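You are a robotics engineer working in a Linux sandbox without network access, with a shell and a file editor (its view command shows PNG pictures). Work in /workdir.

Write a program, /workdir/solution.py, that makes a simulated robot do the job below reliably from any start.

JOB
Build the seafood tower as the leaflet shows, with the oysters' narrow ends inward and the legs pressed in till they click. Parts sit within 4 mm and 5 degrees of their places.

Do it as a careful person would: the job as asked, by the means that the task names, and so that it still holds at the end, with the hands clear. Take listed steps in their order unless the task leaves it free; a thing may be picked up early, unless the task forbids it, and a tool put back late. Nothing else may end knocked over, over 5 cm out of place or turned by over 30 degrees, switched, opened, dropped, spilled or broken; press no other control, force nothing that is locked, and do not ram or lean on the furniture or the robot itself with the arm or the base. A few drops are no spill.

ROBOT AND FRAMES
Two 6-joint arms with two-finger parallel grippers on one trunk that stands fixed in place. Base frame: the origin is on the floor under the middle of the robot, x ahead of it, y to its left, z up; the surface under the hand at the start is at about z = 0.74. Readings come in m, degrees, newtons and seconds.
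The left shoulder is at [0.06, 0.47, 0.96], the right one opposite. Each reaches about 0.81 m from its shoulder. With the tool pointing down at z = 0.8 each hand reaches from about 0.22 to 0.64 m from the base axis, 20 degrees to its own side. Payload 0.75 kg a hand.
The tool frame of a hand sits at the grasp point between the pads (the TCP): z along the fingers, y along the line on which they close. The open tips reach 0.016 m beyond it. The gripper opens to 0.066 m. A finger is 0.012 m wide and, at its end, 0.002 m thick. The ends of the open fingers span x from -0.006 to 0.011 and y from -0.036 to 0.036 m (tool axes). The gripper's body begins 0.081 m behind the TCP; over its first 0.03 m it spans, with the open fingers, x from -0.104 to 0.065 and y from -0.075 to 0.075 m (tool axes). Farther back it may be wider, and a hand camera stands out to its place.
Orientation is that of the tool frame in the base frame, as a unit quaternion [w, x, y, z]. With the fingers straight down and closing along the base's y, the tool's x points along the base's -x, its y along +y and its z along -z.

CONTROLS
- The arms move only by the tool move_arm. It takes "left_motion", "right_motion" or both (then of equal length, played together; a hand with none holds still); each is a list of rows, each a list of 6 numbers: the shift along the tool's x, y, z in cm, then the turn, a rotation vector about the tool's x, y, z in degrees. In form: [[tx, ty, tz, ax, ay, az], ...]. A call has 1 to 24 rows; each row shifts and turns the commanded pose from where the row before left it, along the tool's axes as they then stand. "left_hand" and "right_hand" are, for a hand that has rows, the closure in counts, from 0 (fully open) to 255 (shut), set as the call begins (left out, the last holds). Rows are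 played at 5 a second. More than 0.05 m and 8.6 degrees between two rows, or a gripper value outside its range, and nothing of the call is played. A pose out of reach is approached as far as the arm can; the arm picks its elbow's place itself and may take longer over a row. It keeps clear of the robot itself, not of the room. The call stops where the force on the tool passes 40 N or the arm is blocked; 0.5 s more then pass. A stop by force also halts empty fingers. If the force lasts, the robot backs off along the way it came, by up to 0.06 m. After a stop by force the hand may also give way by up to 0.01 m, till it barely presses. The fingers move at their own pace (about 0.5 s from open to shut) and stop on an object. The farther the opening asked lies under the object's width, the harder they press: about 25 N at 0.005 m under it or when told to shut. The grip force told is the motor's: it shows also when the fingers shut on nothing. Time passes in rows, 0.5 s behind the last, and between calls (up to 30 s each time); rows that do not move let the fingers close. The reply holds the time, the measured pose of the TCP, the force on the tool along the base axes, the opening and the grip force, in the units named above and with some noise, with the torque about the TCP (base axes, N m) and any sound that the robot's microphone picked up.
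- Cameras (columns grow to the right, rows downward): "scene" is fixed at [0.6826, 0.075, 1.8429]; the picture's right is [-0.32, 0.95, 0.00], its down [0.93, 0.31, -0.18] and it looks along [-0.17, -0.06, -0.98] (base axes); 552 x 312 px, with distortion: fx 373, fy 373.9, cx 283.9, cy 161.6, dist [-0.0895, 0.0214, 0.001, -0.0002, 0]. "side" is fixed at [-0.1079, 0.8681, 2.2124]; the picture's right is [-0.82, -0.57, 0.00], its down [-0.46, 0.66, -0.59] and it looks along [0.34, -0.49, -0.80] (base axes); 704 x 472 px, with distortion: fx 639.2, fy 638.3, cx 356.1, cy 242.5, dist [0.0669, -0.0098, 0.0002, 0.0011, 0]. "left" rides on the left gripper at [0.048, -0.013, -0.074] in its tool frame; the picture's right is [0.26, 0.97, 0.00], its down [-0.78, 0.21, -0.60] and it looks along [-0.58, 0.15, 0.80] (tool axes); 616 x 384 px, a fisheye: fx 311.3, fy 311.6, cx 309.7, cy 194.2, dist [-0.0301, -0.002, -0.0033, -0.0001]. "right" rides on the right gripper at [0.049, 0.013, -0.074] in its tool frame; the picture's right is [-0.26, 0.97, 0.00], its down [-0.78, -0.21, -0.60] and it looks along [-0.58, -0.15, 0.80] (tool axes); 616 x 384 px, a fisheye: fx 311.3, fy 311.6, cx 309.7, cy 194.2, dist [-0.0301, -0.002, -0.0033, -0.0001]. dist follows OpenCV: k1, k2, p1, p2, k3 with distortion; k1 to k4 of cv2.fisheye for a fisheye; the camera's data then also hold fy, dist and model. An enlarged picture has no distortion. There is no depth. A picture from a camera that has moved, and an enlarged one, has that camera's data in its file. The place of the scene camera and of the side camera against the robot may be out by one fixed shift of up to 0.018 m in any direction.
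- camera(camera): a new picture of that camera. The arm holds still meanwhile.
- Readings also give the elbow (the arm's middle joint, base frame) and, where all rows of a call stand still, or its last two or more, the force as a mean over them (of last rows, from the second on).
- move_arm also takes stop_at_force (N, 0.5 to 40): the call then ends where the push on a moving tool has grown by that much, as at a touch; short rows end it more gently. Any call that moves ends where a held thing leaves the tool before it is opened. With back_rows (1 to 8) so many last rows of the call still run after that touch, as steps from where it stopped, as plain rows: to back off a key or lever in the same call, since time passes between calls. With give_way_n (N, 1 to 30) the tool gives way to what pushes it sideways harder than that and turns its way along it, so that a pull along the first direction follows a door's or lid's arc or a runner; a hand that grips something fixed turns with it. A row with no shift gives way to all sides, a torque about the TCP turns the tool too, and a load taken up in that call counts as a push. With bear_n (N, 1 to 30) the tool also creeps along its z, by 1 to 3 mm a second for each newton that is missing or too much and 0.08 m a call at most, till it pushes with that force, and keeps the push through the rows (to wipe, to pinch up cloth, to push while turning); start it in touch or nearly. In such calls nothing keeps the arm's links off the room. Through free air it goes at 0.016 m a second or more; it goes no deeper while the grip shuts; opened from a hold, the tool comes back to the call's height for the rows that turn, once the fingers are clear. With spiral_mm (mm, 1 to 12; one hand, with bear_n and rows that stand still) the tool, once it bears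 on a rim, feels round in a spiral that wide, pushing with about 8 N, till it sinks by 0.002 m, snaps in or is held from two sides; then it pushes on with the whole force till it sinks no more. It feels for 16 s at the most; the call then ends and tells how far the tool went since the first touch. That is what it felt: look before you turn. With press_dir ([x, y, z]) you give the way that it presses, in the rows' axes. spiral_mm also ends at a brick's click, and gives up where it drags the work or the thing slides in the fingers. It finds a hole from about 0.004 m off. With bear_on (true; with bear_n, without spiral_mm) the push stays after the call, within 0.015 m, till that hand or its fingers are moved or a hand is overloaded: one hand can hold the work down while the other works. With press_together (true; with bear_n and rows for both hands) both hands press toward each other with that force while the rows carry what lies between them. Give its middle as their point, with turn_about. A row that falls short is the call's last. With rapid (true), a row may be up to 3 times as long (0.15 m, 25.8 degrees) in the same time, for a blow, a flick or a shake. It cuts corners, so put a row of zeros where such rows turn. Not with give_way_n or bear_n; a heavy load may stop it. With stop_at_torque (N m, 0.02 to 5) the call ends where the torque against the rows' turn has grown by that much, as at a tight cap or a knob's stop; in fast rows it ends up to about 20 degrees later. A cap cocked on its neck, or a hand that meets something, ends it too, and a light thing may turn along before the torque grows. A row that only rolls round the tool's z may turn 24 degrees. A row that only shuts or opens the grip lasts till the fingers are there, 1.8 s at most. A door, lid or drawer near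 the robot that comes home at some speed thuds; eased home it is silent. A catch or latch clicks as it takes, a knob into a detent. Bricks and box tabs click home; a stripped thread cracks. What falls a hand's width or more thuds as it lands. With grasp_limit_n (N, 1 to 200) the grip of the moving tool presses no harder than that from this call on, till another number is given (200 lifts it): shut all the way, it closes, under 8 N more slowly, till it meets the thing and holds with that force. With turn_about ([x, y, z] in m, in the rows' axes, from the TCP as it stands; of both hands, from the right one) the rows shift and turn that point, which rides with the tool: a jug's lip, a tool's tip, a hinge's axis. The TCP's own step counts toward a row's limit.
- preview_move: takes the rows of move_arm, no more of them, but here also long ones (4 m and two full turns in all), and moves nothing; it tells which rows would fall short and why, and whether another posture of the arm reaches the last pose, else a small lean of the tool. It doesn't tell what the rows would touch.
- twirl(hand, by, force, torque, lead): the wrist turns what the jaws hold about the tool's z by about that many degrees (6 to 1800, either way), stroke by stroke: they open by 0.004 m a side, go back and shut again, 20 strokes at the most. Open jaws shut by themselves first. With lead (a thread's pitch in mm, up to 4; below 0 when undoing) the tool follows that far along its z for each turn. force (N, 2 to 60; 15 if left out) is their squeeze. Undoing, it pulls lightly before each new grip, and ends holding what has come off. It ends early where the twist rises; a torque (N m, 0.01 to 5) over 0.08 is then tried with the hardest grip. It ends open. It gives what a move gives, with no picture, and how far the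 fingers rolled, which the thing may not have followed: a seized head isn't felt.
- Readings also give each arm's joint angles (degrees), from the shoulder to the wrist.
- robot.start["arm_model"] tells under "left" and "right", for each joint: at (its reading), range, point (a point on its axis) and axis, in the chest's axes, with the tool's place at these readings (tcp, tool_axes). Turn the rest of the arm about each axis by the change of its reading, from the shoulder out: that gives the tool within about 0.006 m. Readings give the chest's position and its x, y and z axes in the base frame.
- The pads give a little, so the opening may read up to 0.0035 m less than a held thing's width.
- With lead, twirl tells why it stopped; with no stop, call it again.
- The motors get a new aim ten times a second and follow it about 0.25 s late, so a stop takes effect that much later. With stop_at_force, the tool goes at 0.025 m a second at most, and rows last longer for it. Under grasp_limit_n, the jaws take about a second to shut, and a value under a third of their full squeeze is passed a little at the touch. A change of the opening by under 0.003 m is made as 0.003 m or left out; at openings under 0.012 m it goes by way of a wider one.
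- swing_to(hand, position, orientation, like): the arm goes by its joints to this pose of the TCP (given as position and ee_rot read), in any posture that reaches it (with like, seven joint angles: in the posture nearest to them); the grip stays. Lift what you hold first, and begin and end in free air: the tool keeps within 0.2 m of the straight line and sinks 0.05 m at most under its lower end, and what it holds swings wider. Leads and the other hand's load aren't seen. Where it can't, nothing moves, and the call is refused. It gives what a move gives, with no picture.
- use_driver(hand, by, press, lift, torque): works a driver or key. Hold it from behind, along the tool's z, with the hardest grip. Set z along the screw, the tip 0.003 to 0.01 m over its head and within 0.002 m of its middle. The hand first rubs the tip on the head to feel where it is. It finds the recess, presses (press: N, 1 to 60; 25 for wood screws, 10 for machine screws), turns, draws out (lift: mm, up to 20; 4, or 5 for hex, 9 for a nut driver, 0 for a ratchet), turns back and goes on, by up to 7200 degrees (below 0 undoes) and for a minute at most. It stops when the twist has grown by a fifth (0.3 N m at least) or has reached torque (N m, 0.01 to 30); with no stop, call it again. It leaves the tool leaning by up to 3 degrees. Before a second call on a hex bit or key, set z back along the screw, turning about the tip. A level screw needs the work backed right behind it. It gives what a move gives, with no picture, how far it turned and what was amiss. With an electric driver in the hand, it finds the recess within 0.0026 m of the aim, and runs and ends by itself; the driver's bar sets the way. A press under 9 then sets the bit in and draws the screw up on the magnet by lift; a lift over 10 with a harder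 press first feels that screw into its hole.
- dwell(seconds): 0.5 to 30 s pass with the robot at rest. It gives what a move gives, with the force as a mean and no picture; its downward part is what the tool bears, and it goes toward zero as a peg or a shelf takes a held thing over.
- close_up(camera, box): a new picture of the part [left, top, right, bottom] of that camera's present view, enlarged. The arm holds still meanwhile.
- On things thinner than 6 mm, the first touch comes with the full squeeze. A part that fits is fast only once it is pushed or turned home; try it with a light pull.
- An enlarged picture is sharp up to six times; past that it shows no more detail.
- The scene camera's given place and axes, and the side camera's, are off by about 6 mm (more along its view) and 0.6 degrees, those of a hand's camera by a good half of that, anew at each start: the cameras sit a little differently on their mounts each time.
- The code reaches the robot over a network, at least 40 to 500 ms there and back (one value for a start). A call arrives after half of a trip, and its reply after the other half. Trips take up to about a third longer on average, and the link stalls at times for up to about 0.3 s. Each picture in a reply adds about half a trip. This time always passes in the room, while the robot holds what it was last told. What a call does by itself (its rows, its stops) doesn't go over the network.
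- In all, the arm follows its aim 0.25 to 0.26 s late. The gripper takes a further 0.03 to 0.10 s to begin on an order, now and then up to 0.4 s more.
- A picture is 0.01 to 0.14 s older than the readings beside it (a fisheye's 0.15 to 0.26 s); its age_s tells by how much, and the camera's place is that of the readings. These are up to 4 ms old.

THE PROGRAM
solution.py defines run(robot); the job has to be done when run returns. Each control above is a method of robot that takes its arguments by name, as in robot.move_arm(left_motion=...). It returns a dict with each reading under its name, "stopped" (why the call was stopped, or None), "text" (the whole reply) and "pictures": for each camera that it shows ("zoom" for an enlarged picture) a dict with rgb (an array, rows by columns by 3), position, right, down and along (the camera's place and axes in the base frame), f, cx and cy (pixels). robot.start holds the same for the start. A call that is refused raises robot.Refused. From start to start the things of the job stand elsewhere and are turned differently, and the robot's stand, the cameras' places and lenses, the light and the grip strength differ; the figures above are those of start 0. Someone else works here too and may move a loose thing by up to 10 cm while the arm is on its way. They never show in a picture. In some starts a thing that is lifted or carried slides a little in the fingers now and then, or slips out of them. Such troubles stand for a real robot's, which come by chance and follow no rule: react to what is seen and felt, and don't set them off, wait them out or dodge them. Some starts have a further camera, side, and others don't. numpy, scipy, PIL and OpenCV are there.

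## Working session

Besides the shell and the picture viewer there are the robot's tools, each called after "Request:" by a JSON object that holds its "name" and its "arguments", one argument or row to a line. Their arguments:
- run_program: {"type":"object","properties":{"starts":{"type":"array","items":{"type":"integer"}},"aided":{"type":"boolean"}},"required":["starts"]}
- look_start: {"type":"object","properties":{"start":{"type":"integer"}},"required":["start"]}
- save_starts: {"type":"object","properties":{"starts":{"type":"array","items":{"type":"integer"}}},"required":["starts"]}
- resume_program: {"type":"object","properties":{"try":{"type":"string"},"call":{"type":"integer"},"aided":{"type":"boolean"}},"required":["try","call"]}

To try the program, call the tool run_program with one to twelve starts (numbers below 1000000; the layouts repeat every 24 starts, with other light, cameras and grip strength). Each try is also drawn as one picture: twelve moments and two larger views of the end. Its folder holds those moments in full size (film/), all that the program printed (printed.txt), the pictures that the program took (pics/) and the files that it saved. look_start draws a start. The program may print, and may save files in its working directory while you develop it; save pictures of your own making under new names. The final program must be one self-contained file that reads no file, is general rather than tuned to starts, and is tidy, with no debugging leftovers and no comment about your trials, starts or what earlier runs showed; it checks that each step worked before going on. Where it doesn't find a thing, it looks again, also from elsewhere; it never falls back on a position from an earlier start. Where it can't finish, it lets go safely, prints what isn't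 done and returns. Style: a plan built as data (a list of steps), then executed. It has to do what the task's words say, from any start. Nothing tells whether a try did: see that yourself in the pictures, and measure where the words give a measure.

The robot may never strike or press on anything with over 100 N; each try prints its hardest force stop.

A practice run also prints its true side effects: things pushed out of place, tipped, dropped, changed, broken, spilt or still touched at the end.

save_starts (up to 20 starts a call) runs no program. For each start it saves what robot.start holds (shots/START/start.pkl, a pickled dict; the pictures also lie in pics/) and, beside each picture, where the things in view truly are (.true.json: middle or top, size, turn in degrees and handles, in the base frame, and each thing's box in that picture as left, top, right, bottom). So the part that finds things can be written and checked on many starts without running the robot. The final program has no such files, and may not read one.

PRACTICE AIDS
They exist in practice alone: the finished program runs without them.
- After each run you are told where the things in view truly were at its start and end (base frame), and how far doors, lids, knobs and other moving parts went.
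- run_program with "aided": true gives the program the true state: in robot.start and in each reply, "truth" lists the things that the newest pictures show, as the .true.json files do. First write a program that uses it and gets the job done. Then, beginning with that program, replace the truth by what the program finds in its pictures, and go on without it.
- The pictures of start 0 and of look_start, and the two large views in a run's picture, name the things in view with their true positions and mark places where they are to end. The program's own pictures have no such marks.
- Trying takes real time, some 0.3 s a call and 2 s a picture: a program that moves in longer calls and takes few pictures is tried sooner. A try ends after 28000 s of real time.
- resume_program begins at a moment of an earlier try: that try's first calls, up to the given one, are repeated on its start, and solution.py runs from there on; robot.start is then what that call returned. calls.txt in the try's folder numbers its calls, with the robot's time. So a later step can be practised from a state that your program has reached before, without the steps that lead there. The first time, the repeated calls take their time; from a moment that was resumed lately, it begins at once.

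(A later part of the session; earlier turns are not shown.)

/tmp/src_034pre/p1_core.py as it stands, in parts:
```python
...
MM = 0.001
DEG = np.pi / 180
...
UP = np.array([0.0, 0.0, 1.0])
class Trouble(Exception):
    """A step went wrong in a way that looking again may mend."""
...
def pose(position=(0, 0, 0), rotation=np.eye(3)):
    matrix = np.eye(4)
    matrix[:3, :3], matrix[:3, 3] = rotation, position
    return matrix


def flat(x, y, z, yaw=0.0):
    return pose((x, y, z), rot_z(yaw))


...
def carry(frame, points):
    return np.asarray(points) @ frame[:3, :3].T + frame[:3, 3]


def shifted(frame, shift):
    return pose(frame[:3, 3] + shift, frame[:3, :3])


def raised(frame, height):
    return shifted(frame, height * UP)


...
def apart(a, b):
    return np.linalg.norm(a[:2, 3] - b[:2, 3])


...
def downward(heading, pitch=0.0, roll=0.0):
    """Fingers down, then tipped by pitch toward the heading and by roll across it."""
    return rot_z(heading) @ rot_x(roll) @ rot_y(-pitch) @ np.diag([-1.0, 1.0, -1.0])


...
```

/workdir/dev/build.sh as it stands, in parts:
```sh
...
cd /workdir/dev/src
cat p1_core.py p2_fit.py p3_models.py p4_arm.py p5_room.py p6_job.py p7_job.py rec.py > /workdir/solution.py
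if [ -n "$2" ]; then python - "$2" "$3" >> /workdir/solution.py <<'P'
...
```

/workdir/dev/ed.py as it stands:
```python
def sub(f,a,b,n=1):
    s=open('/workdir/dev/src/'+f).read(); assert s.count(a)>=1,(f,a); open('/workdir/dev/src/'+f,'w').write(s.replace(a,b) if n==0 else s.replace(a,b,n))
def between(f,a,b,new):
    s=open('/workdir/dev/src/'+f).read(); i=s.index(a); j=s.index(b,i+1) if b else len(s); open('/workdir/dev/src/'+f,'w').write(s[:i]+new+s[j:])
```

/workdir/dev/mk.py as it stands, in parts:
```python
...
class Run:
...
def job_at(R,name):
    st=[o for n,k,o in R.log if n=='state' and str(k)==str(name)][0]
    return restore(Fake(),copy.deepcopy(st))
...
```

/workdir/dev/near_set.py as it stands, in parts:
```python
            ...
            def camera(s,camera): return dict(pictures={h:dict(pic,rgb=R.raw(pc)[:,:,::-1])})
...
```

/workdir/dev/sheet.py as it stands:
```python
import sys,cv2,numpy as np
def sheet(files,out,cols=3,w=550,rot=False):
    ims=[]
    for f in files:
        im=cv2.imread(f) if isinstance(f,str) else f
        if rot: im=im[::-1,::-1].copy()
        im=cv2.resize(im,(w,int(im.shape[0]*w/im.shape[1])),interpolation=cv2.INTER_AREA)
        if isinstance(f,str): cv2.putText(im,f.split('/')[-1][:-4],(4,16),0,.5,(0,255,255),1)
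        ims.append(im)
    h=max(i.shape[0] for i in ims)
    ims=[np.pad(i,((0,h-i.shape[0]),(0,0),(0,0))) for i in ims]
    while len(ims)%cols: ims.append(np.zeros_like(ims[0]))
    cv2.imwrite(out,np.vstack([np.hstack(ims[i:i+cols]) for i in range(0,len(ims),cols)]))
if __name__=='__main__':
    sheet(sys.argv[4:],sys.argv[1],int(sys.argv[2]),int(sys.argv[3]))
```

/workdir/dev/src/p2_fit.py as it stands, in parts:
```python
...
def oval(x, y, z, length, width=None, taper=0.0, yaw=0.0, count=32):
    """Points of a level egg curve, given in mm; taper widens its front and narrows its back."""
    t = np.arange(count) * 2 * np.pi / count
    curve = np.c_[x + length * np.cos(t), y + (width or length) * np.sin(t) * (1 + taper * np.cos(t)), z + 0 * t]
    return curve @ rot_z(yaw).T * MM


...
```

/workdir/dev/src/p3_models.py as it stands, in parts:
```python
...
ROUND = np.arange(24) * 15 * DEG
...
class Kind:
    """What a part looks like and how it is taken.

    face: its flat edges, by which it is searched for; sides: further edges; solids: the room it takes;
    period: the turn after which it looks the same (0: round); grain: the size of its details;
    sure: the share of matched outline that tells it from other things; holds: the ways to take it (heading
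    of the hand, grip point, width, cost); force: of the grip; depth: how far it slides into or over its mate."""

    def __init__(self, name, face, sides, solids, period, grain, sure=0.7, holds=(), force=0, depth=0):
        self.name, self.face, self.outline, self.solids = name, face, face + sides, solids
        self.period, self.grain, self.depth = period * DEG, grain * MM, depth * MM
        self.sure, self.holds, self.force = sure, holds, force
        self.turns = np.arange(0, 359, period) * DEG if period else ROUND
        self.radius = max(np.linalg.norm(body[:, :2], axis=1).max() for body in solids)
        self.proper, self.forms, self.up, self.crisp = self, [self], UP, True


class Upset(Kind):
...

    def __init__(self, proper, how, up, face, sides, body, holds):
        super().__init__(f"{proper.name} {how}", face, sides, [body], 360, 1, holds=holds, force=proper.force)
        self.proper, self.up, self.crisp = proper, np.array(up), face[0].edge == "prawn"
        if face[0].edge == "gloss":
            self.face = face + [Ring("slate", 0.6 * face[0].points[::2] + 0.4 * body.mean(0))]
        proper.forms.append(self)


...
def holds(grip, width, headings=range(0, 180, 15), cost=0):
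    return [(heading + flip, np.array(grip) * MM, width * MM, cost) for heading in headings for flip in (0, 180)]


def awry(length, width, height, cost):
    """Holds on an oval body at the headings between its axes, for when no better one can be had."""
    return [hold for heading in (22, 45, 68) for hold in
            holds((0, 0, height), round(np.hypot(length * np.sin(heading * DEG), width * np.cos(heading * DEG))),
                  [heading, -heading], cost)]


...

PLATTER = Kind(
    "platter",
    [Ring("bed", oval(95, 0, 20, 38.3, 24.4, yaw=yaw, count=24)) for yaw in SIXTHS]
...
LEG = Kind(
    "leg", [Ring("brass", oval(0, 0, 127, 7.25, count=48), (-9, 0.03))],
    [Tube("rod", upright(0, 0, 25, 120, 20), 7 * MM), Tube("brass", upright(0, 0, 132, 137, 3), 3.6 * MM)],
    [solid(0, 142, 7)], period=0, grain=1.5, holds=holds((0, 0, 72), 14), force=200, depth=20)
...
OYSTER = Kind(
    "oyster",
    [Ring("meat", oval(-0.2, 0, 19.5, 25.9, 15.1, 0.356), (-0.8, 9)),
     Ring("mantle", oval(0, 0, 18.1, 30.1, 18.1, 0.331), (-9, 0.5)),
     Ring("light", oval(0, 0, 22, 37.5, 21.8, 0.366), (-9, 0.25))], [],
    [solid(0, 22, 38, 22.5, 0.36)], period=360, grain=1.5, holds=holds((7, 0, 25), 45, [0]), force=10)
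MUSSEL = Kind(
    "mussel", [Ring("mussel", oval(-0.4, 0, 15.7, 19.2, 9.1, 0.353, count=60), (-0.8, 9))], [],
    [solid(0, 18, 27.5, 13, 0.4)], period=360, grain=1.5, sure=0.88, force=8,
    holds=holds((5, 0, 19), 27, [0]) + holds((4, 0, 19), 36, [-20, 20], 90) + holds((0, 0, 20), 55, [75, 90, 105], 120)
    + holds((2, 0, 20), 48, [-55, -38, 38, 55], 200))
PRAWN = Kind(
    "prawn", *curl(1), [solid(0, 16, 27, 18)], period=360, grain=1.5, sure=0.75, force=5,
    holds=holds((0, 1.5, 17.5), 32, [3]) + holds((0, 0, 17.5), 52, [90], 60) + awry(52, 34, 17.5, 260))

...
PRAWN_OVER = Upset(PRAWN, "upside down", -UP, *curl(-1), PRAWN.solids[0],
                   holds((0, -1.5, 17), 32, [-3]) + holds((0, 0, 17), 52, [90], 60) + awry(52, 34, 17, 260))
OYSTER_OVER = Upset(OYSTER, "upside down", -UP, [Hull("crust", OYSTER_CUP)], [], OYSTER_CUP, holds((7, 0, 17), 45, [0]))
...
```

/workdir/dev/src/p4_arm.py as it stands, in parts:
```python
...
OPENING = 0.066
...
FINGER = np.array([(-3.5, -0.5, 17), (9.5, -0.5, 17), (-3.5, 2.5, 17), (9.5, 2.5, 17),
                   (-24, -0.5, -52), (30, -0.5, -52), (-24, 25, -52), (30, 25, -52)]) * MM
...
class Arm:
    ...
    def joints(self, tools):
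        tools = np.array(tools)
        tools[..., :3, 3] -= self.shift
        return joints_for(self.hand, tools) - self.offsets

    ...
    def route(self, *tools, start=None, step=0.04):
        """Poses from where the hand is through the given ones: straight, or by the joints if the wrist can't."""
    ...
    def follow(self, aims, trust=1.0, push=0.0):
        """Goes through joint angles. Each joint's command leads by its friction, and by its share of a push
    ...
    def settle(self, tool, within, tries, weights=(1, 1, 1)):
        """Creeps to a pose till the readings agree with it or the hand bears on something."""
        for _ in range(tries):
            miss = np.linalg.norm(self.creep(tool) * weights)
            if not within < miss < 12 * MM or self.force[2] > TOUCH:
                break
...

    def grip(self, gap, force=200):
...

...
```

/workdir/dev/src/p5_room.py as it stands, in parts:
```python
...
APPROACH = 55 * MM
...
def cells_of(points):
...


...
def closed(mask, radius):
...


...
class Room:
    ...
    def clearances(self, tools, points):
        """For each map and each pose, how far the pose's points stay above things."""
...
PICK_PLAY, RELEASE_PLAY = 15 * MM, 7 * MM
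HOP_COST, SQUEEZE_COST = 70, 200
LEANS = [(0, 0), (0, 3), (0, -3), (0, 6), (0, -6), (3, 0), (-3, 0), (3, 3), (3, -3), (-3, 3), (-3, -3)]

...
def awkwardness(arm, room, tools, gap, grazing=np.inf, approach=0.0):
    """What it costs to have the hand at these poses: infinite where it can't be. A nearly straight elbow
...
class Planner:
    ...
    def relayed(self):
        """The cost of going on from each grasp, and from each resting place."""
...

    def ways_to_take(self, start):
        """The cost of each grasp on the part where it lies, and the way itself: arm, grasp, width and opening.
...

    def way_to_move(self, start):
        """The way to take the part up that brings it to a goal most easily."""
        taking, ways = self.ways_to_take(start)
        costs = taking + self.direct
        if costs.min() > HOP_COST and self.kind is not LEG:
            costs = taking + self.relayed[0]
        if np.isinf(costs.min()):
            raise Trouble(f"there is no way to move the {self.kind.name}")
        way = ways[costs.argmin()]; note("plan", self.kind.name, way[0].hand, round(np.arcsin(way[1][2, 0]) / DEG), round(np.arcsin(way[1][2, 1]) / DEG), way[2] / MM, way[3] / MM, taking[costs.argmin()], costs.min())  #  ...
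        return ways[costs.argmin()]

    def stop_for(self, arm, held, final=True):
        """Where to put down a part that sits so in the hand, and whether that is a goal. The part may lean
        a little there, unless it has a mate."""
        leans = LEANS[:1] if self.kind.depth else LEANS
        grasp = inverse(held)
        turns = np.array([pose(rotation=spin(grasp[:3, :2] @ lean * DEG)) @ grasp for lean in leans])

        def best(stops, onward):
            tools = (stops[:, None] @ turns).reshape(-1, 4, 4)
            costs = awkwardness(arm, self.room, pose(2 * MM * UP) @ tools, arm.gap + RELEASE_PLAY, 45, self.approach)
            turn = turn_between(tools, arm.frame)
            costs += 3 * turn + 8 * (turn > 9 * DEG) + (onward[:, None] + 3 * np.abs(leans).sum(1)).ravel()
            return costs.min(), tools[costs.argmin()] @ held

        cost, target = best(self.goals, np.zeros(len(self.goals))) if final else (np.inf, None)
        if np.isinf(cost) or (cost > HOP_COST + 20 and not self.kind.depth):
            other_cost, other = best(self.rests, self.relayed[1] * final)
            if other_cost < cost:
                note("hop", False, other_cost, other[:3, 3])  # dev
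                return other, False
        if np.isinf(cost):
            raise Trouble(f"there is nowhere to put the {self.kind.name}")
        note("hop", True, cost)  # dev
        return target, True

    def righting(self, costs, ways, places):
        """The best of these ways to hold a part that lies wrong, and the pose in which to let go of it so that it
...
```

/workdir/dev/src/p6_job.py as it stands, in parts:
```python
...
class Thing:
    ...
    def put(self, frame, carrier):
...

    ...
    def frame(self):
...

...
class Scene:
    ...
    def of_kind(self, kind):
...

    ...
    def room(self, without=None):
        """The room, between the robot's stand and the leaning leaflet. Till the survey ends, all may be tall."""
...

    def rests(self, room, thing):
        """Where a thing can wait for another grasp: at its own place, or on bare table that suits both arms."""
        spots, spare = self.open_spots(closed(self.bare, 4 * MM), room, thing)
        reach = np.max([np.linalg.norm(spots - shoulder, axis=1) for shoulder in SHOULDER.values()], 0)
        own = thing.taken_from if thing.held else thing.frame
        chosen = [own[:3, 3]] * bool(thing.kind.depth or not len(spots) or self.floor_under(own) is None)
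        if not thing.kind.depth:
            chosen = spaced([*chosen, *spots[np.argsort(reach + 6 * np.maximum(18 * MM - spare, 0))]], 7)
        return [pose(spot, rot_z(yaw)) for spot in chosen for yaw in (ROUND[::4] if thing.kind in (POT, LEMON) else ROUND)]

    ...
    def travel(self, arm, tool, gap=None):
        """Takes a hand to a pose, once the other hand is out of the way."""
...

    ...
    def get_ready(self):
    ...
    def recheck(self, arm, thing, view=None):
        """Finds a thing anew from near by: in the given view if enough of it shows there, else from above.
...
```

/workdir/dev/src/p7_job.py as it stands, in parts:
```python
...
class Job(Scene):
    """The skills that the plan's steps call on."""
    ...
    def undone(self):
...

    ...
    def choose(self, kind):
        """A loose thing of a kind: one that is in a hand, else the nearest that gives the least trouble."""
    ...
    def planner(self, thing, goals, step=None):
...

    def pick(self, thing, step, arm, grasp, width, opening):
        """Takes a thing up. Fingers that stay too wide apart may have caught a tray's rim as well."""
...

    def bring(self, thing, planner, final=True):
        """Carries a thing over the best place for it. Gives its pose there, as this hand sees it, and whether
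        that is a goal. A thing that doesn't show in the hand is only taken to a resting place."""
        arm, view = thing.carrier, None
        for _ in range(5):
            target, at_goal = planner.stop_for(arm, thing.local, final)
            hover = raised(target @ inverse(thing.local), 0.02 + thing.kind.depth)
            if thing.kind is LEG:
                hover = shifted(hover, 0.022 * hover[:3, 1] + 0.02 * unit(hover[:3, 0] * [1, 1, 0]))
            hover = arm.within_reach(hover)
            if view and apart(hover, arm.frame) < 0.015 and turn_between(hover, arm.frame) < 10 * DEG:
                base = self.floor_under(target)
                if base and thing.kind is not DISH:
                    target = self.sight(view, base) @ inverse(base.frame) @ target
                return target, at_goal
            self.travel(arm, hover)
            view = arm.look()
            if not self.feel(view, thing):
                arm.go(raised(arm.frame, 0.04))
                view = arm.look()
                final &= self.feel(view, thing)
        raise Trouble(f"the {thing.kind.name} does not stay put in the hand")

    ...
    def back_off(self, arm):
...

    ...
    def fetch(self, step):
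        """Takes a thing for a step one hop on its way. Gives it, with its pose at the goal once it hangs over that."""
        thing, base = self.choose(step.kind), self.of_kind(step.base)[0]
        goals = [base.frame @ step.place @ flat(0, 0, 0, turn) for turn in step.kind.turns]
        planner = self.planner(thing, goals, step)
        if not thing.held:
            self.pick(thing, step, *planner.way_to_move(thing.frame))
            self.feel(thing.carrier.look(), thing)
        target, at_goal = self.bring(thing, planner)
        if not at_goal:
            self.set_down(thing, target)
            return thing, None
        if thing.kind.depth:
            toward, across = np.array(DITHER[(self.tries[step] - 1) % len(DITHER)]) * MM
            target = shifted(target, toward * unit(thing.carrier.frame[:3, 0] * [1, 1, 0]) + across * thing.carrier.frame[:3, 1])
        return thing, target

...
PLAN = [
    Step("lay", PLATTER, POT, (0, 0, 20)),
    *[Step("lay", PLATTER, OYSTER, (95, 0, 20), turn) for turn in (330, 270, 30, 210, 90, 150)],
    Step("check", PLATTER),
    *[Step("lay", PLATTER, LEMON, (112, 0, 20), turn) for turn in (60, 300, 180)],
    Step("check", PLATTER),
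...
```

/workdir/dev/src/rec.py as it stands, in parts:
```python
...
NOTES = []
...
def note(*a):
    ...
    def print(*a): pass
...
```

View /workdir/viz/a.png

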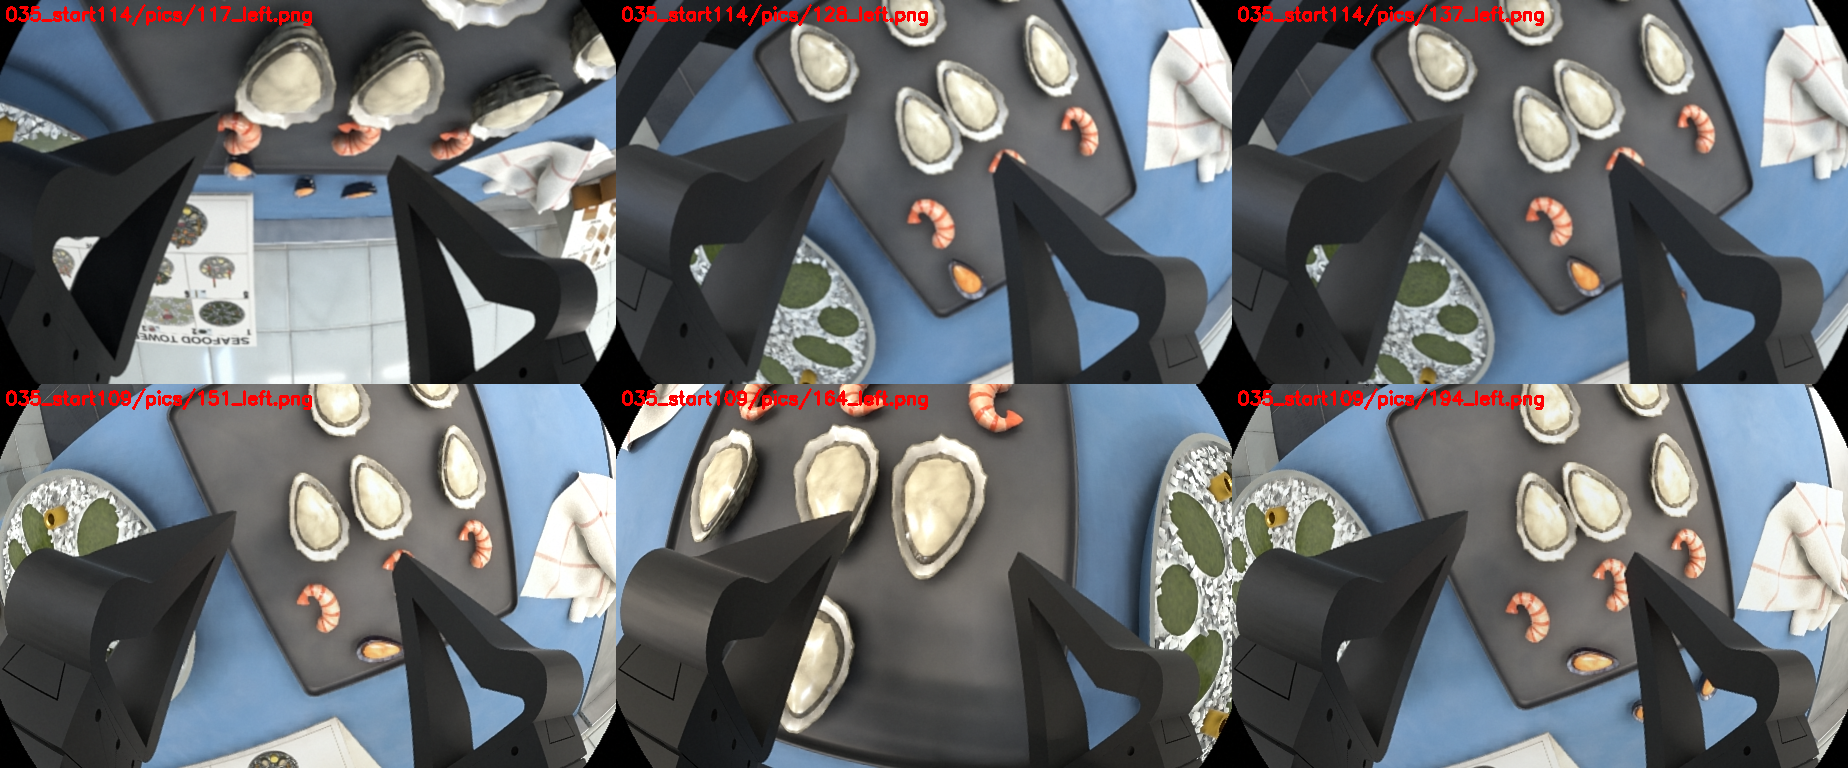

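```bash
cd /workdir/dev; sed -n 29,172p src/p1_core.py | grep -A6 "^def \(shifted\|raised\|pose\|flat\|downward\|oval\|carry\|apart\|glide\|levelled\|eased\)(" | grep -v '^--$' | grep -v '^$' | head -70; cat src/x_tip.py | head -30
```

```text
def pose(position=(0, 0, 0), rotation=np.eye(3)):
    matrix = np.eye(4)
    matrix[:3, :3], matrix[:3, 3] = rotation, position
    return matrix
def flat(x, y, z, yaw=0.0):
    return pose((x, y, z), rot_z(yaw))
def inverse(frame):
    return pose(-frame[:3, :3].T @ frame[:3, 3], frame[:3, :3].T)
def carry(frame, points):
    return np.asarray(points) @ frame[:3, :3].T + frame[:3, 3]
def shifted(frame, shift):
    return pose(frame[:3, 3] + shift, frame[:3, :3])
def raised(frame, height):
    return shifted(frame, height * UP)
def yaw_of(frame):
    return np.arctan2(frame[1, 0] - frame[0, 1], frame[0, 0] + frame[1, 1])
def levelled(frame):
    return flat(*frame[:3, 3], yaw_of(frame))
def apart(a, b):
    return np.linalg.norm(a[:2, 3] - b[:2, 3])
def wrap(angle, period=2 * np.pi):
    return (angle + period / 2) % period - period / 2
def downward(heading, pitch=0.0, roll=0.0):
    """Fingers down, then tipped by pitch toward the heading and by roll across it."""
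    return rot_z(heading) @ rot_x(roll) @ rot_y(-pitch) @ np.diag([-1.0, 1.0, -1.0])
# ---------------------------------------------------------------- kinematics
def eased(count):
    """Parts of a way after each step, for so many steps at full speed and a gentle start and end."""
    speeds = np.minimum(np.minimum(np.arange(count + 2) + 1, np.arange(count + 2)[::-1] + 1), 3)
    return np.cumsum(speeds) / speeds.sum()
def glide(start, end, step):
    """Poses from start to end; the wrist goes straight and the turn is about the vertical."""
    change = end[:3, :3] @ start[:3, :3].T
    swing = yaw_of(change)
    tip = turn_of(rot_z(-swing) @ change)
    length = max(np.linalg.norm(end[:3, 3] - start[:3, 3]), np.linalg.norm(wrist_of(end) - wrist_of(start)))
    length += abs(swing) * HAND_LENGTH * np.hypot(*start[:2, 2])
def main(robot):
    job = restore(robot, STATE)
    truth = lambda: robot.r.camera(camera='scene')['truth']
    T = truth(); T = T['things'] if isinstance(T, dict) else T
    todo = []
    for kind, n in ((PRAWN, 2), (MUSSEL, 2), (OYSTER, 3), (LEMON, 2)):
        kind.up = -UP
        todo += [t for t in job.of_kind(kind) if any(x['name'] == kind.name and np.hypot(*(t.frame[:2, 3] - x['centre'][:2])) < .02 for x in T)][:n]
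    for thing in todo:
        try:
            planner = job.planner(thing, [thing.frame])
            arm, grasp, width, release = planner.righting(thing.frame)
            job.pick(thing, arm, grasp, width)
            job.travel(arm, raised(release, 0.02)); arm.settle(release, 3 * MM, 2)
            note('release', (arm.frame - release)[:3, 3] / MM, arm.force)
            arm.look(); arm.grip(OPENING); thing.put(flat(*release[:2, 3], TRAY), None)
            arm.go(raised(arm.frame, 0.04))
            o = robot.dwell(seconds=1); point = thing.frame[:3, 3]
            for d, s, l in ((0.27, 0, 0), (0.16, 0, 0), (0.16, 90, 0), (0.15, -90, 15)):
                v = job.look_at(arm, point, d, s, l); LOG.append(('fit', dict(n=0, frame=v.frame, hidden=[], kind=thing.kind.name, guess=thing.frame, slack=FOUND, reach=0, out=thing.frame, share=0, matched=0, clear=zlib.compress(v.clear.astype(np.uint8).tobytes(), 1)), None))
            T = truth(); T = T['things'] if isinstance(T, dict) else T
            t = min((x for x in T if x['name'] == thing.kind.name), key=lambda x: np.hypot(*(point[:2] - x['centre'][:2])))
            builtins.print(robot.calls, [n for n in NOTES if 'plan' in n][-1], '->', t['centre'], t['yaw'], t['tilt'], arm.sounds); arm.sounds = ''
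            thing.put(flat(*t['centre'][:2], TRAY, t['yaw'] * DEG), None); dump(job, robot.calls)
        except Trouble as e:
            builtins.print(thing.kind.name, e); job.recover(e)
```

```bash
cd /workdir/dev; grep -n "^def oval" -A8 src/p1_core.py src/p2_fit.py | cut -c1-170; grep -n "^class Tube" -A12 src/p2_fit.py | cut -c1-150; python - <<'E'
from ed import *
sub('p3_models.py','''    of the hand, grip point, width, cost); force: of the grip; depth: how far it slides into or over its mate."""

    def __init__(self, name, face, sides, solids, period, grain, sure=0.7, holds=(), force=0, depth=0):''','''    of the hand, grip point, width, cost); force: of the grip; depth: how far it slides into or over its mate;
    backs: where fingertips may bear on it to drag it."""

    def __init__(self, name, face, sides, solids, period, grain, sure=0.7, holds=(), force=0, depth=0, backs=()):''')
sub('p3_models.py','''        self.sure, self.holds, self.force = sure, holds, force
''','''        self.sure, self.holds, self.force, self.backs = sure, holds, force, np.array(backs) * MM
''')
sub('p3_models.py','''    def __init__(self, proper, how, up, face, sides, body, holds):
        super().__init__(f"{proper.name} {how}", face, sides, [body], 360, 1, holds=holds, force=proper.force)
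''','''    def __init__(self, proper, how, up, face, sides, body, holds, backs=()):
        backs = backs or [body[body[:, 2] > body[:, 2].max() - 2 * MM].mean(0) / MM]
        super().__init__(f"{proper.name} {how}", face, sides, [body], 360, 1, holds=holds, force=proper.force, backs=backs)
''')
sub('p3_models.py','''period=360, grain=1.5, holds=holds((7, 0, 25), 45, [0]), force=10)''','''period=360, grain=1.5, holds=holds((7, 0, 25), 45, [0]), force=10,
    backs=[(2, 0, 20)])''')
sub('p3_models.py','''period=360, grain=1.5, sure=0.88, force=8,
''','''period=360, grain=1.5, sure=0.88, force=8, backs=[(2, 0, 16), (11, 0, 16), (-9, 0, 16)],
''')
sub('p3_models.py','''period=360, grain=1.5, sure=0.75, force=5,
''','''period=360, grain=1.5, sure=0.75, force=5, backs=prawn_backs(1),
''')
sub('p3_models.py','''                   holds((0, -1.5, 17), 32, [-3]) + holds((0, 0, 17), 52, [90], 60) + awry(52, 34, 17, 260))''',
'''                   holds((0, -1.5, 17), 32, [-3]) + holds((0, 0, 17), 52, [90], 60) + awry(52, 34, 17, 260), prawn_backs(-1))''')
sub('p3_models.py','''PLATTER = Kind(
''','''def prawn_backs(side):
    return [(1, 9 * side, 15), (15, 0, 15), (-13, 7 * side, 14)]


PLATTER = Kind(
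''')
sub('p5_room.py','''HOP_COST, SQUEEZE_COST = 70, 200
''','''HOP_COST, SQUEEZE_COST, DRAG_COST = 70, 200, 70
DRAG_GAP = 8 * MM
DRAG_PITCHES = np.repeat([0, 15, 30, 45, 55], 12)
DRAG_TURNS = [downward(heading, pitch * DEG) for heading, pitch in zip(np.tile(ROUND[::2], 5), DRAG_PITCHES)]
''')
between('p5_room.py','    def way_to_move(self, start):','    def stop_for(','''    def ways_to_move(self, start):
        """The same, with what it costs to go on to a goal."""
        taking, ways = self.ways_to_take(start)
        if not len(self.goals):
            return taking, ways
        if (taking + self.direct).min() > HOP_COST and self.kind is not LEG:
            return taking + self.relayed[0], ways
        return taking + self.direct, ways

    def way_to_move(self, start):
        """The way to take the part up that brings it to a goal most easily."""
        costs, ways = self.ways_to_move(start)
        if np.isinf(costs.min()):
            raise Trouble(f"there is no way to move the {self.kind.name}")
        way = ways[costs.argmin()]; note("plan", self.kind.name, way[0].hand, round(np.arcsin(way[1][2, 0]) / DEG), round(np.arcsin(way[1][2, 1]) / DEG), way[2] / MM, way[3] / MM, self.ways_to_take(start)[0][costs.argmin()], costs.min())  # dev
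        return ways[costs.argmin()]

    def way_to_drag(self, start, is_level):
        """If a part is so hemmed in that it pays to drag it into the open first: the arm, the pose of its fingertips
        on the part's back, and the shift. is_level tells whether no tray's edge lies between two poses."""
        least, best = self.ways_to_move(start)[0].min() - DRAG_COST, None
        if least < 0 or not len(self.kind.backs):
            return None
        tools = np.array([pose(back - 16 * MM * turn[:, 2], turn) for back in carry(start, self.kind.backs) for turn in DRAG_TURNS])
        strain = np.add.outer(10 * np.arange(len(self.kind.backs)), DRAG_PITCHES / 2).ravel()
        before = [strain + awkwardness(arm, self.room, tools, DRAG_GAP, 45, APPROACH) for arm in self.arms]
        for shift in np.vstack([oval(0, 0, 0, length, count=12) for length in (25, 50)]):
            end = shifted(start, shift)
            if self.room.clearances([shifted(start, shift / 2), end], self.kind.solids[0] + 3 * MM * UP)[0].min() < 0:
                continue
            after = self.ways_to_move(end)[0].min() + np.linalg.norm(shift) / (2 * MM) + 60 * (not is_level(start, end))
            for arm, costs in zip(self.arms, before) if after < least else []:
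                costs = after + costs + awkwardness(arm, self.room, pose(shift) @ tools, DRAG_GAP)
                if costs.min() < least:
                    least, best = costs.min(), (arm, tools[costs.argmin()], shift)
        if best: note("plan drag", self.kind.name, best[0].hand, best[2] / MM, least, self.ways_to_move(start)[0].min())  # dev
        return best

''')
sub('p6_job.py','''    def rests(self, room, thing):
''','''    def is_level(self, *frames):
        """Whether these poses lie all on the bare table or all on a tray."""
        cells = cells_of(np.array(frames)[:, :3, 3])
        return not np.ptp(closed(self.bare, 30 * MM)[cells[:, 1], cells[:, 0]])

    def rests(self, room, thing):
''')
sub('p7_job.py','''    def bring(self, thing, planner, final=True):
''','''    def drag(self, thing, arm, tool, shift):
        """Draws a thing along the table under the fingertips."""
        expected = thing.frame
        self.recheck(arm, thing)
        if apart(thing.frame, expected) > 14 * MM:
            raise Trouble(f"the {thing.kind.name} has moved")
        tool = shifted(tool, (thing.frame - expected)[:3, 3] * [1, 1, 0])
        self.travel(arm, tool @ flat(0, 0, -APPROACH), DRAG_GAP)
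        arm.settle(raised(tool, 7 * MM), 2 * MM, 3)
        arm.follow(arm.joints(arm.route(tool, shifted(tool, shift), step=6 * MM)), trust=0, push=3)
        note("dragged", (arm.frame - shifted(tool, shift))[:3, 3] / MM, arm.force)  # dev
        self.back_off(arm)
        arm.grip(OPENING)
        thing.put(shifted(thing.frame, shift), thing.carrier)
        self.recheck(arm, thing)

    def bring(self, thing, planner, final=True):
''')
E
cat > src/x_drag.py <<'E'
def main(robot):
    job = Job(robot, PLAN); job.get_ready()
    truth = lambda: (lambda T: T['things'] if isinstance(T, dict) else T)(robot.r.camera(camera='scene')['truth'])
    T = truth(); todo = []
    for kind, n in ((OYSTER, 2), (PRAWN, 2), (MUSSEL, 2)):
        todo += [t for t in job.of_kind(kind) if any(x['name'] == kind.name and np.hypot(*(t.frame[:2, 3] - x['centre'][:2])) < .02 for x in T)][:n]
    for i, thing in enumerate(todo):
        try:
            arm = job.arms[1]; room = job.room(thing)
            shifts = [s for s in np.roll(oval(0, 0, 0, 25, count=12), 3 + 5 * i, 0) if room.clearances([shifted(thing.frame, s / 2), shifted(thing.frame, s)], thing.kind.solids[0] + 3 * MM * UP)[2].min() > 0 and job.is_level(thing.frame, shifted(thing.frame, s))]
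            shift = shifts[0]
            tools = np.array([pose(back - 16 * MM * turn[:, 2], turn) for back in carry(thing.frame, thing.kind.backs[i % len(thing.kind.backs)][None]) for turn in DRAG_TURNS])
            costs = np.abs(DRAG_PITCHES - 30 * (i % 2)) + awkwardness(arm, room, tools, DRAG_GAP, 45, APPROACH) + awkwardness(arm, room, pose(shift) @ tools, DRAG_GAP)
            t0 = min((x for x in truth() if x['name'] == thing.kind.name), key=lambda x: np.hypot(*(thing.frame[:2, 3] - x['centre'][:2])))
            try: job.drag(thing, arm, tools[costs.argmin()], shift)
            except Trouble as e: builtins.print(e)
            t1 = min((x for x in truth() if x['name'] == thing.kind.name), key=lambda x: np.hypot(*(shift[:2] / 2 + t0['centre'][:2] - x['centre'][:2])))
            builtins.print(thing.kind.name, DRAG_PITCHES[costs.argmin()], (shift[:2] / MM).round(), '->', ((np.array(t1['centre']) - t0['centre']) / MM).round(), round(t1['yaw'] - t0['yaw']), t1['tilt'], [n for n in NOTES if 'dragged' in n][-1])
        except (Trouble, IndexError) as e:
            builtins.print(thing.kind.name, repr(e))
E
./build.sh x_drag
```

```text
src/p2_fit.py:223:def oval(x, y, z, length, width=None, taper=0.0, yaw=0.0, count=32):
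src/p2_fit.py-224-    """Points of a level egg curve, given in mm; taper widens its front and narrows its back."""
src/p2_fit.py-225-    t = np.arange(count) * 2 * np.pi / count
src/p2_fit.py-226-    curve = np.c_[x + length * np.cos(t), y + (width or length) * np.sin(t) * (1 + taper * np.cos(t)), z + 0 * t]
src/p2_fit.py-227-    return curve @ rot_z(yaw).T * MM
src/p2_fit.py-228-
src/p2_fit.py-229-
src/p2_fit.py-230-def find_edges(view, outline, frame, reach):
src/p2_fit.py-231-    """Looks across an outline for its edges. Gives points, their edges' pixels, normals, pixels per metre and
164:class Tube:
165-    """A round body along a spine; its edges are its two sides as the camera sees them."""
166-
167-    def __init__(self, edge, spine, radii):
168-        self.edge, self.points = edge, np.asarray(spine, float)
169-        self.radii = np.broadcast_to(radii, len(self.points))[:, None]
170-        self.along = unit(np.gradient(self.points, axis=0))
171-
172-    def seen_from(self, eye):
173-        sight = eye - self.points
174-        side = np.cross(self.along, sight)
175-        distance = np.linalg.norm(side, axis=1, keepdims=True)
176-        shown = distance[:, 0] > np.maximum(0.25 * np.linalg.norm(sight, axis=1), 2 * self.radii[:, 0])
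```

Request:
{"name": "run_program", "arguments": {
  "starts": [113,112],
  "aided": true
}}

```text
start 113: the program ran to its end; ended at 214 s after 101 calls; force stops 0; side effects: none; picture: runs/036_start113/film.png
truly, at the start (base frame, m): large ice platter middle [0.51, -0.043, 0.76], turned -91.0 degrees; oyster middle [0.379, 0.357, 0.755], turned 3.0 degrees; oyster middle [0.376, 0.274, 0.755], turned -9.0 degrees; oyster middle [0.374, 0.191, 0.755], turned 1.0 degrees; oyster middle [0.471, 0.355, 0.755], turned -6.0 degrees; oyster middle [0.468, 0.272, 0.755], turned 6.0 degrees; oyster middle [0.466, 0.189, 0.755], turned -5.0 degrees; lemon half middle [0.409, -0.27, 0.755], turned -97.0 degrees; lemon half middle [0.401, -0.335, 0.755], turned -97.0 degrees; lemon half middle [0.393, -0.401, 0.755], turned -97.0 degrees; sauce pot middle [0.385, -0.466, 0.761], turned -97.0 degrees; small ice dish middle [0.569, -0.358, 0.777], turned -97.0 degrees; prawn middle [0.55, 0.354, 0.752], turned 4.0 degrees; mussel middle [0.71, 0.251, 0.749], turned -80.0 degrees; prawn middle [0.548, 0.271, 0.752], turned -7.0 degrees; mussel middle [0.621, 0.376, 0.753], turned 167.0 degrees
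truly, at the end (base frame, m): large ice platter middle [0.51, -0.043, 0.76], turned -91.0 degrees; oyster middle [0.382, 0.359, 0.755], turned 3.0 degrees; oyster middle [0.379, 0.276, 0.755], turned -9.0 degrees; oyster middle [0.376, 0.193, 0.755], turned 1.0 degrees; oyster middle [0.474, 0.356, 0.755], turned -6.0 degrees; oyster middle [0.464, 0.288, 0.755], turned 5.0 degrees; oyster middle [0.475, 0.172, 0.755], turned -4.0 degrees; lemon half middle [0.409, -0.27, 0.755], turned -97.0 degrees; lemon half middle [0.401, -0.335, 0.755], turned -97.0 degrees; lemon half middle [0.393, -0.401, 0.755], turned -97.0 degrees; sauce pot middle [0.385, -0.466, 0.761], turned -97.0 degrees; small ice dish middle [0.569, -0.358, 0.777], turned -97.0 degrees; prawn middle [0.546, 0.342, 0.752], turned 5.0 degrees; mussel middle [0.71, 0.251, 0.749], turned -80.0 degrees; prawn middle [0.573, 0.262, 0.752], turned -7.0 degrees; mussel middle [0.633, 0.379, 0.753], turned 162.0 degrees
the oyster was not where it had been
oyster 0 [ -0. -25.] -> [  6. -18.   0.] 1 0 41 dragged [5.17 8.25 1.82] [-3.4  5.7  8.5]
oyster 30 [-12.  22.] -> [-7. 15.  0.] 0 0 52 dragged [ 3.81 -8.08  6.43] [ 3.  -3.6  4.5]
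prawn 0 [ 22. -13.] -> [22. -9.  0.] 0 0 64 dragged [-1.51  2.95 -1.39] [-5.2  3.4  5.3]
the prawn was not where it had been
prawn 30 [-13. -22.] -> [ -7. -13.   0.] 2 0 76 dragged [3.73 6.11 2.6 ] [ 5.4 -0.9  1.6]
the mussel was not where it had been
mussel 0 [22. 12.] -> [12.  3.  0.] -5 0 86 dragged [-3.11 -7.05 -0.42] [-11.2  -0.2   7.1]

start 112: the program ran to its end; ended at 253 s after 125 calls; force stops 0; side effects: none; picture: runs/036_start112/film.png
truly, at the start (base frame, m): large ice platter middle [0.417, -0.059, 0.76], turned -89.0 degrees; oyster middle [0.286, 0.347, 0.755], turned 2.0 degrees; oyster middle [0.282, 0.265, 0.755], turned -10.0 degrees; oyster middle [0.278, 0.182, 0.755], turned 0.0 degrees; oyster middle [0.378, 0.343, 0.755], turned -7.0 degrees; oyster middle [0.374, 0.261, 0.755], turned 5.0 degrees; oyster middle [0.37, 0.178, 0.755], turned -6.0 degrees; lemon half middle [0.288, -0.271, 0.755], turned 124.0 degrees; lemon half middle [0.275, -0.338, 0.755], turned -91.0 degrees; lemon half middle [0.274, -0.404, 0.755], turned -91.0 degrees; sauce pot middle [0.273, -0.47, 0.761], turned -91.0 degrees; small ice dish middle [0.445, -0.344, 0.777], turned -91.0 degrees; prawn middle [0.457, 0.342, 0.752], turned 4.0 degrees; mussel middle [0.628, 0.274, 0.749], turned -109.0 degrees; prawn middle [0.454, 0.259, 0.752], turned -7.0 degrees; mussel middle [0.525, 0.287, 0.753], turned -46.0 degrees
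truly, at the end (base frame, m): large ice platter middle [0.417, -0.059, 0.76], turned -89.0 degrees; oyster middle [0.291, 0.348, 0.755], turned 3.0 degrees; oyster middle [0.279, 0.281, 0.755], turned -10.0 degrees; oyster middle [0.284, 0.182, 0.755], turned 0.0 degrees; oyster middle [0.383, 0.344, 0.755], turned -6.0 degrees; oyster middle [0.385, 0.241, 0.755], turned 6.0 degrees; oyster middle [0.376, 0.178, 0.755], turned -6.0 degrees; lemon half middle [0.288, -0.271, 0.755], turned 124.0 degrees; lemon half middle [0.275, -0.338, 0.755], turned -91.0 degrees; lemon half middle [0.274, -0.404, 0.755], turned -91.0 degrees; sauce pot middle [0.273, -0.47, 0.761], turned -91.0 degrees; small ice dish middle [0.445, -0.344, 0.777], turned -91.0 degrees; prawn middle [0.457, 0.332, 0.752], turned 4.0 degrees; mussel middle [0.654, 0.27, 0.749], turned -109.0 degrees; prawn middle [0.482, 0.247, 0.752], turned -8.0 degrees; mussel middle [0.542, 0.289, 0.753], turned -49.0 degrees
oyster 0 [ -0. -25.] -> [  5. -21.   0.] 1 0 51 dragged [3.29 7.27 1.85] [-1.4  5.3 10.5]
oyster 30 [-12.  22.] -> [-9. 16.  0.] 0 0 62 dragged [ 4.54 -6.95  6.64] [ 2.5 -4.4  6.2]
prawn 0 [ 22. -13.] -> [ 22. -13.   0.] -1 0 75 dragged [-1.46  0.77  0.15] [-5.2  3.   7.2]
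the prawn was not where it had been
prawn 30 [-13. -22.] -> [ -6. -11.   0.] 0 0 86 dragged [ 6.09 10.06  4.54] [-0.1  4.3  9.9]
mussel 0 [22. 12.] -> [17.  2.  0.] -3 0 96 dragged [ -5.24 -11.17   2.75] [-10.    0.2   9.2]
mussel 30 [25.  0.] -> [26. -4.  0.] 0 0 108 dragged [ 0.11 -4.4   3.19] [-7.7  1.5  8.6]
```

```bash
cd /workdir/dev; python - <<'E'
from ed import *
sub('p3_models.py','backs=[(2, 0, 20)]','backs=[(2, 0, 22)]')
sub('p3_models.py','backs=[(2, 0, 16), (11, 0, 16), (-9, 0, 16)]','backs=[(2, 0, 18), (11, 0, 18), (-9, 0, 18)]')
between('p5_room.py','    def way_to_drag(','        strain = np.add.outer','''    def way_to_drag(self, start, cost, is_level):
        """If a part is so hemmed in that it is worth this cost to drag it into the open first: the arm, the pose of its
        fingertips on the part's back, and the shift. is_level tells whether no tray's edge lies between two poses."""
        least, best = self.ways_to_move(start)[0].min() - cost if len(self.kind.backs) else 0, None
        if least <= 0:
            return None
        tips = [FINGER[(FINGER @ turn[2]).argmin()] * [1, 0, 1] for turn in DRAG_TURNS]
        tools = np.array([pose(back - turn @ tip, turn) for back in carry(start, self.kind.backs)
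                          for turn, tip in zip(DRAG_TURNS, tips)])
''')
sub('p5_room.py','for length in (25, 50)]','for length in (28, 50)]')
between('p7_job.py','    def drag(self, thing, arm, tool, shift):','    def bring(','''    def drag(self, thing, planner):
        """Draws a thing that is hemmed in into the open, under the fingertips. Tells whether there was need."""
        way = planner.way_to_drag(thing.frame, DRAG_COST * (3 if thing.carrier else 1), self.is_level)
        if way is None:
            return False
        (arm, tool, shift), expected = way, thing.frame
        self.recheck(arm, thing)
        if apart(thing.frame, expected) > 14 * MM:
            raise Trouble(f"the {thing.kind.name} has moved")
        tool = shifted(tool, (thing.frame - expected)[:3, 3] * [1, 1, 0])
        self.travel(arm, tool @ flat(0, 0, -APPROACH), DRAG_GAP)
        arm.settle(raised(tool, 6 * MM), 2 * MM, 3)
        arm.follow([arm.joints(raised(tool, -2 * MM))], trust=0, push=1)
        touching = arm.frame
        note("touching", (arm.frame - tool)[:3, 3] / MM, arm.force)  # dev
        arm.follow(arm.joints(arm.route(shifted(touching, shift), step=6 * MM)), trust=0, push=2)
        note("dragged", (arm.frame - shifted(tool, shift))[:3, 3] / MM, arm.force)  # dev
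        thing.put(shifted(thing.frame, (arm.frame - touching)[:3, 3] * [1, 1, 0]), thing.carrier)
        self.back_off(arm)
        arm.grip(OPENING)
        self.recheck(arm, thing)
        return True

''')
sub('p7_job.py','''        if not thing.held:
            self.pick(thing, step, *planner.way_to_move(thing.frame))
''','''        if not thing.held:
            if self.drag(thing, planner):
                return thing, None
            self.pick(thing, step, *planner.way_to_move(thing.frame))
''')
sub('p7_job.py','''        if not thing.held:
            self.pick(thing, step, *planner.righting(''','''        if not thing.held:
            if self.drag(thing, planner):
                return
            self.pick(thing, step, *planner.righting(''')
E
./build.sh x_all; cat t_n.py; cat mk.py | head -40
```

```text
from mk import *
import time,mk
print(len(HAND_BODY),len(hand_points(.05)),len(hand_points(.05,.055)))
from multiprocessing import Pool
def one(name):
    R=Run(name); out=[]
    for nm in [k for n,k,o in R.log if n=='state' and 'arms' in o][:-1]:
        job=job_at(R,nm)
        if not job.undone() or not job.undone()[0].kind: continue
        step=job.undone()[0]
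        if all(t.step for t in job.of_kind(step.kind)): continue
        th=job.choose(step.kind); base=job.of_kind(step.base)[0]
        if th.held or th.upset or step.kind is LEG: continue
        goals=[base.frame@step.place@flat(0,0,0,t) for t in step.kind.turns]; r=[]
        for ap in (0.,APPROACH):
            pl=job.planner(th,goals); pl.approach=ap; t=time.time()
            try: pl.way_to_move(th.frame); r.append((float(NOTES[-1].split()[-1]),time.time()-t))
            except Trouble: r.append((9999,0))
        out.append((name,nm,step.kind.name,r[0][0],r[1][0],r[0][1],r[1][1]))
    return out
with Pool(2) as p: O=sum(p.map(one,[d.split('/')[-1] for d in sorted(glob.glob('/workdir/runs/033_*'))]),[])
print(len(O),np.mean([o[5:] for o in O],0))
for o in O:
    if o[4]>o[3]+25: print(o[:5])
"""helpers for model building"""
import sys; sys.path.insert(0,'/workdir/dev')
import pickle, numpy as np
exec(''.join(open(f'/workdir/dev/src/{f}.py').read() for f in ('p1_core','p2_fit','p3_models','p4_arm','p5_room','p6_job','p7_job','rec')))
np.set_printoptions(suppress=True, precision=2, linewidth=170)
from sheet import sheet
def rd(o,h):
    w,x,y,z=o[h+'_ee_rot']; return pose(o[h+'_position'],Rotation.from_quat([x,y,z,w]).as_matrix())
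def mount(h):
    s=SIDE[h]; R=np.array([[0.2572*s,0.9664,0],[-0.7755,0.2064*s,-0.5967],[-0.5767,0.1535*s,0.8024]]).T
    u,_,vt=np.linalg.svd(R); return pose([0.0485,-0.0130*s,-0.0737],u@vt)
def truecam(h,frame,x):
    T=frame@inverse(mount(h)); T=shifted(forward(h,joints_for(h,T)+x[:6]),x[6:9]); return T@pose(x[9:12])@mount(h),T
def calib(s,h):
    rows=[r for r in pickle.load(open('/workdir/dev/cal0.pkl','rb'))[s] if r['h']==h]
    def f(x):
        o=[]
        for r in rows:
            C,_=truecam(h,pose(r['pc'],r['Rcam']),x); D=inverse(pose(r['pt'],r['Rt']))@C
            o.append(np.r_[(carry(D,[0,0,.14])-[0,0,.14])*1000,turn_of(D[:3,:3])/DEG*3])
        return np.r_[np.ravel(o),x[:6]*10,x[6:]*30]
    return least_squares(f,np.zeros(12)).x
def draw(view,outline,frame,reach=1.5*MM,k=1):
    im=cv2.resize(np.clip(view.image,0,255).astype(np.uint8)[:,:,::-1],None,fx=k,fy=k,interpolation=cv2.INTER_CUBIC).copy(); eye=(inverse(frame)@view.frame)[:3,3]
    for pc in outline:
        for u in view.project(carry(frame,pc.seen_from(eye)[0])): cv2.circle(im,tuple(np.clip(np.round(((u+.5)*k-.5)*8),-1e5,1e5).astype(int)),10,(255,0,255),-1,cv2.LINE_AA,3)
    for u in find_edges(view,outline,frame,reach)[1]: cv2.circle(im,tuple(np.round(((u+.5)*k-.5)*8).astype(int)),6,(0,255,0),-1,cv2.LINE_AA,3)
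    return im
def objviews(name):
    L=pickle.load(open('/workdir/runs/009_start9/log.pkl','rb')); out=[]; X={}
    for i,(n,k,o) in enumerate(L):
        if n=='obj' and o[0]==name:
            h=o[1]; X.setdefault(h,None); X[h]=calib(9,h) if X[h] is None else X[h]
            v=View(L[i-1][2]['pictures']['zoom'],np.array([1.02,.99,1.0])); v.frame,v.tool=truecam(h,v.frame,X[h]); out.append(v)
    return out
def refine(views,frames,make,p0,sig,reaches=(3,2,1.2,1,.8,.6),vs=(.4,.4,.4,.1,.1,.1),extra=None):
    """fit model parameters p (mm) and small per-view pose changes"""
    p=np.array(p0,float); n=len(p); d=np.zeros((len(views),6)); sig=np.broadcast_to(sig,n); sc=np.array([MM]*3+[DEG]*3)
    F=lambda i,d:frames[i]@pose(d[i,:3]*MM,spin(d[i,3:]*DEG))
    for reach in reaches:
```

```bash
cd /workdir/dev; cat > t_q.py <<'E'
from mk import *
import time,mk
from multiprocessing import Pool
def one(name):
    R=Run(name); out=[]; n=0; last=None
    for nm in [k for n,k,o in R.log if n=='state' and 'arms' in o][:-1]:
        if nm==last: continue
        last=nm
        job=job_at(R,nm)
        if not job.undone() or not job.undone()[0].kind: continue
        step=job.undone()[0]
        if all(t.step for t in job.of_kind(step.kind)): continue
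        th=job.choose(step.kind); base=job.of_kind(step.base)[0]
        if th.held or not len(th.kind.backs): continue
        goals=[] if th.upset else [base.frame@step.place@flat(0,0,0,t) for t in step.kind.turns]
        pl=job.planner(th,goals); c=pl.ways_to_move(th.frame)[0].min(); t=time.time(); n+=1
        w=pl.way_to_drag(th.frame,DRAG_COST*(3 if th.carrier else 1),job.is_level)
        if w or c>400: out.append(f"{name[4:]} {nm} {th.kind.name} {(th.frame[:3,3]*1000).round().astype(int)} c={c:.0f} "+(' '.join(NOTES[-1].split()[-7:-1]) if w else 'NONE')+f' {time.time()-t:.1f}s')
    return n,out
with Pool(2) as p: O=p.map(one,[d.split('/')[-1] for a in sys.argv[1:] for d in sorted(glob.glob(f'/workdir/runs/{a}*'))])
print(sum(o[0] for o in O)); print('\n'.join(sum([o[1][:6] for o in O],[])))
E
OMP_NUM_THREADS=1 python t_q.py 035 034_start10 034_start99
```

```text
359
start106 624 mussel [636 203 743] c=135 left [-43.3 25. 0. ] 52.00 0.6s
start107 690 mussel [661 250 743] c=214 left [-43.3 25. 0. ] 138.87 0.7s
start109 117 oyster [471 180 744] c=330 left [-14. -24.25 0. ] 224.36 0.4s
start109 123 oyster [471 182 743] c=365 left [-14. -24.25 0. ] 259.38 0.3s
start109 127 oyster [471 182 744] c=365 left [-14. -24.25 0. ] 259.08 0.3s
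start109 131 oyster [471 182 744] c=365 left [-14. -24.25 0. ] 259.44 0.3s
start109 153 oyster [475 185 746] c=398 left [-14. -24.25 0. ] 277.26 0.3s
start109 156 oyster [475 195 745] c=inf NONE 0.2s
start113 680 mussel [616 166 744] c=281 left [-43.3 25. 0. ] 196.92 0.6s
start114 88 oyster [365 115 745] c=180 left [-25. -43.3 0. ] 60.31 0.2s
start114 97 oyster [365 110 743] c=326 left [-25. -43.3 0. ] 56.59 0.2s
start114 100 oyster [366 120 743] c=inf left [ -0. -50. 0.] 71.63 0.2s
start114 102 oyster [366 121 743] c=471 left [ -0. -50. 0.] 74.46 0.3s
start114 104 oyster [366 121 743] c=471 left [ -0. -50. 0.] 74.46 0.3s
start114 107 oyster [366 121 743] c=471 left [ -0. -50. 0.] 73.46 0.3s
start100 700 mussel [754 137 744] c=inf NONE 0.4s
start100 704 mussel [755 135 744] c=inf NONE 0.3s
start100 708 mussel [754 136 744] c=inf NONE 0.3s
start100 712 mussel [754 136 744] c=inf NONE 0.5s
start101 748 mussel [701  74 743] c=inf NONE 0.0s
start101 752 mussel [700  72 743] c=inf NONE 0.0s
start101 756 mussel [699  72 743] c=inf NONE 0.0s
start101 760 mussel [700  72 743] c=inf NONE 0.0s
start102 828 mussel upside down [702 181 744] c=358 left [ 0. 28. 0.] 76.15 0.4s
start103 506 prawn [426 115 742] c=inf left [-25. 43.3 0. ] 129.19 0.2s
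start103 508 prawn [426 115 743] c=inf left [-25. 43.3 0. ] 143.56 0.2s
start103 510 prawn [425 115 743] c=inf left [-25. 43.3 0. ] 128.50 0.2s
start103 512 prawn [425 115 743] c=inf left [-25. 43.3 0. ] 143.66 0.2s
start105 640 prawn [374 -87 761] c=inf NONE 0.0s
start105 642 prawn [ 315 -170  760] c=inf NONE 0.0s
start105 644 prawn [ 312 -171  761] c=inf prawn right [-50. 0. 0.] 261.35 0.1s
start105 646 prawn [ 313 -171  760] c=inf prawn right [-50. 0. 0.] 261.39 0.1s
start99 497 prawn [425 113 743] c=393 left [14. 24.25 0. ] 105.97 0.3s
start99 896 mussel on its side [655 172 743] c=inf left [-25. 43.3 0. ] 175.56 0.3s
```

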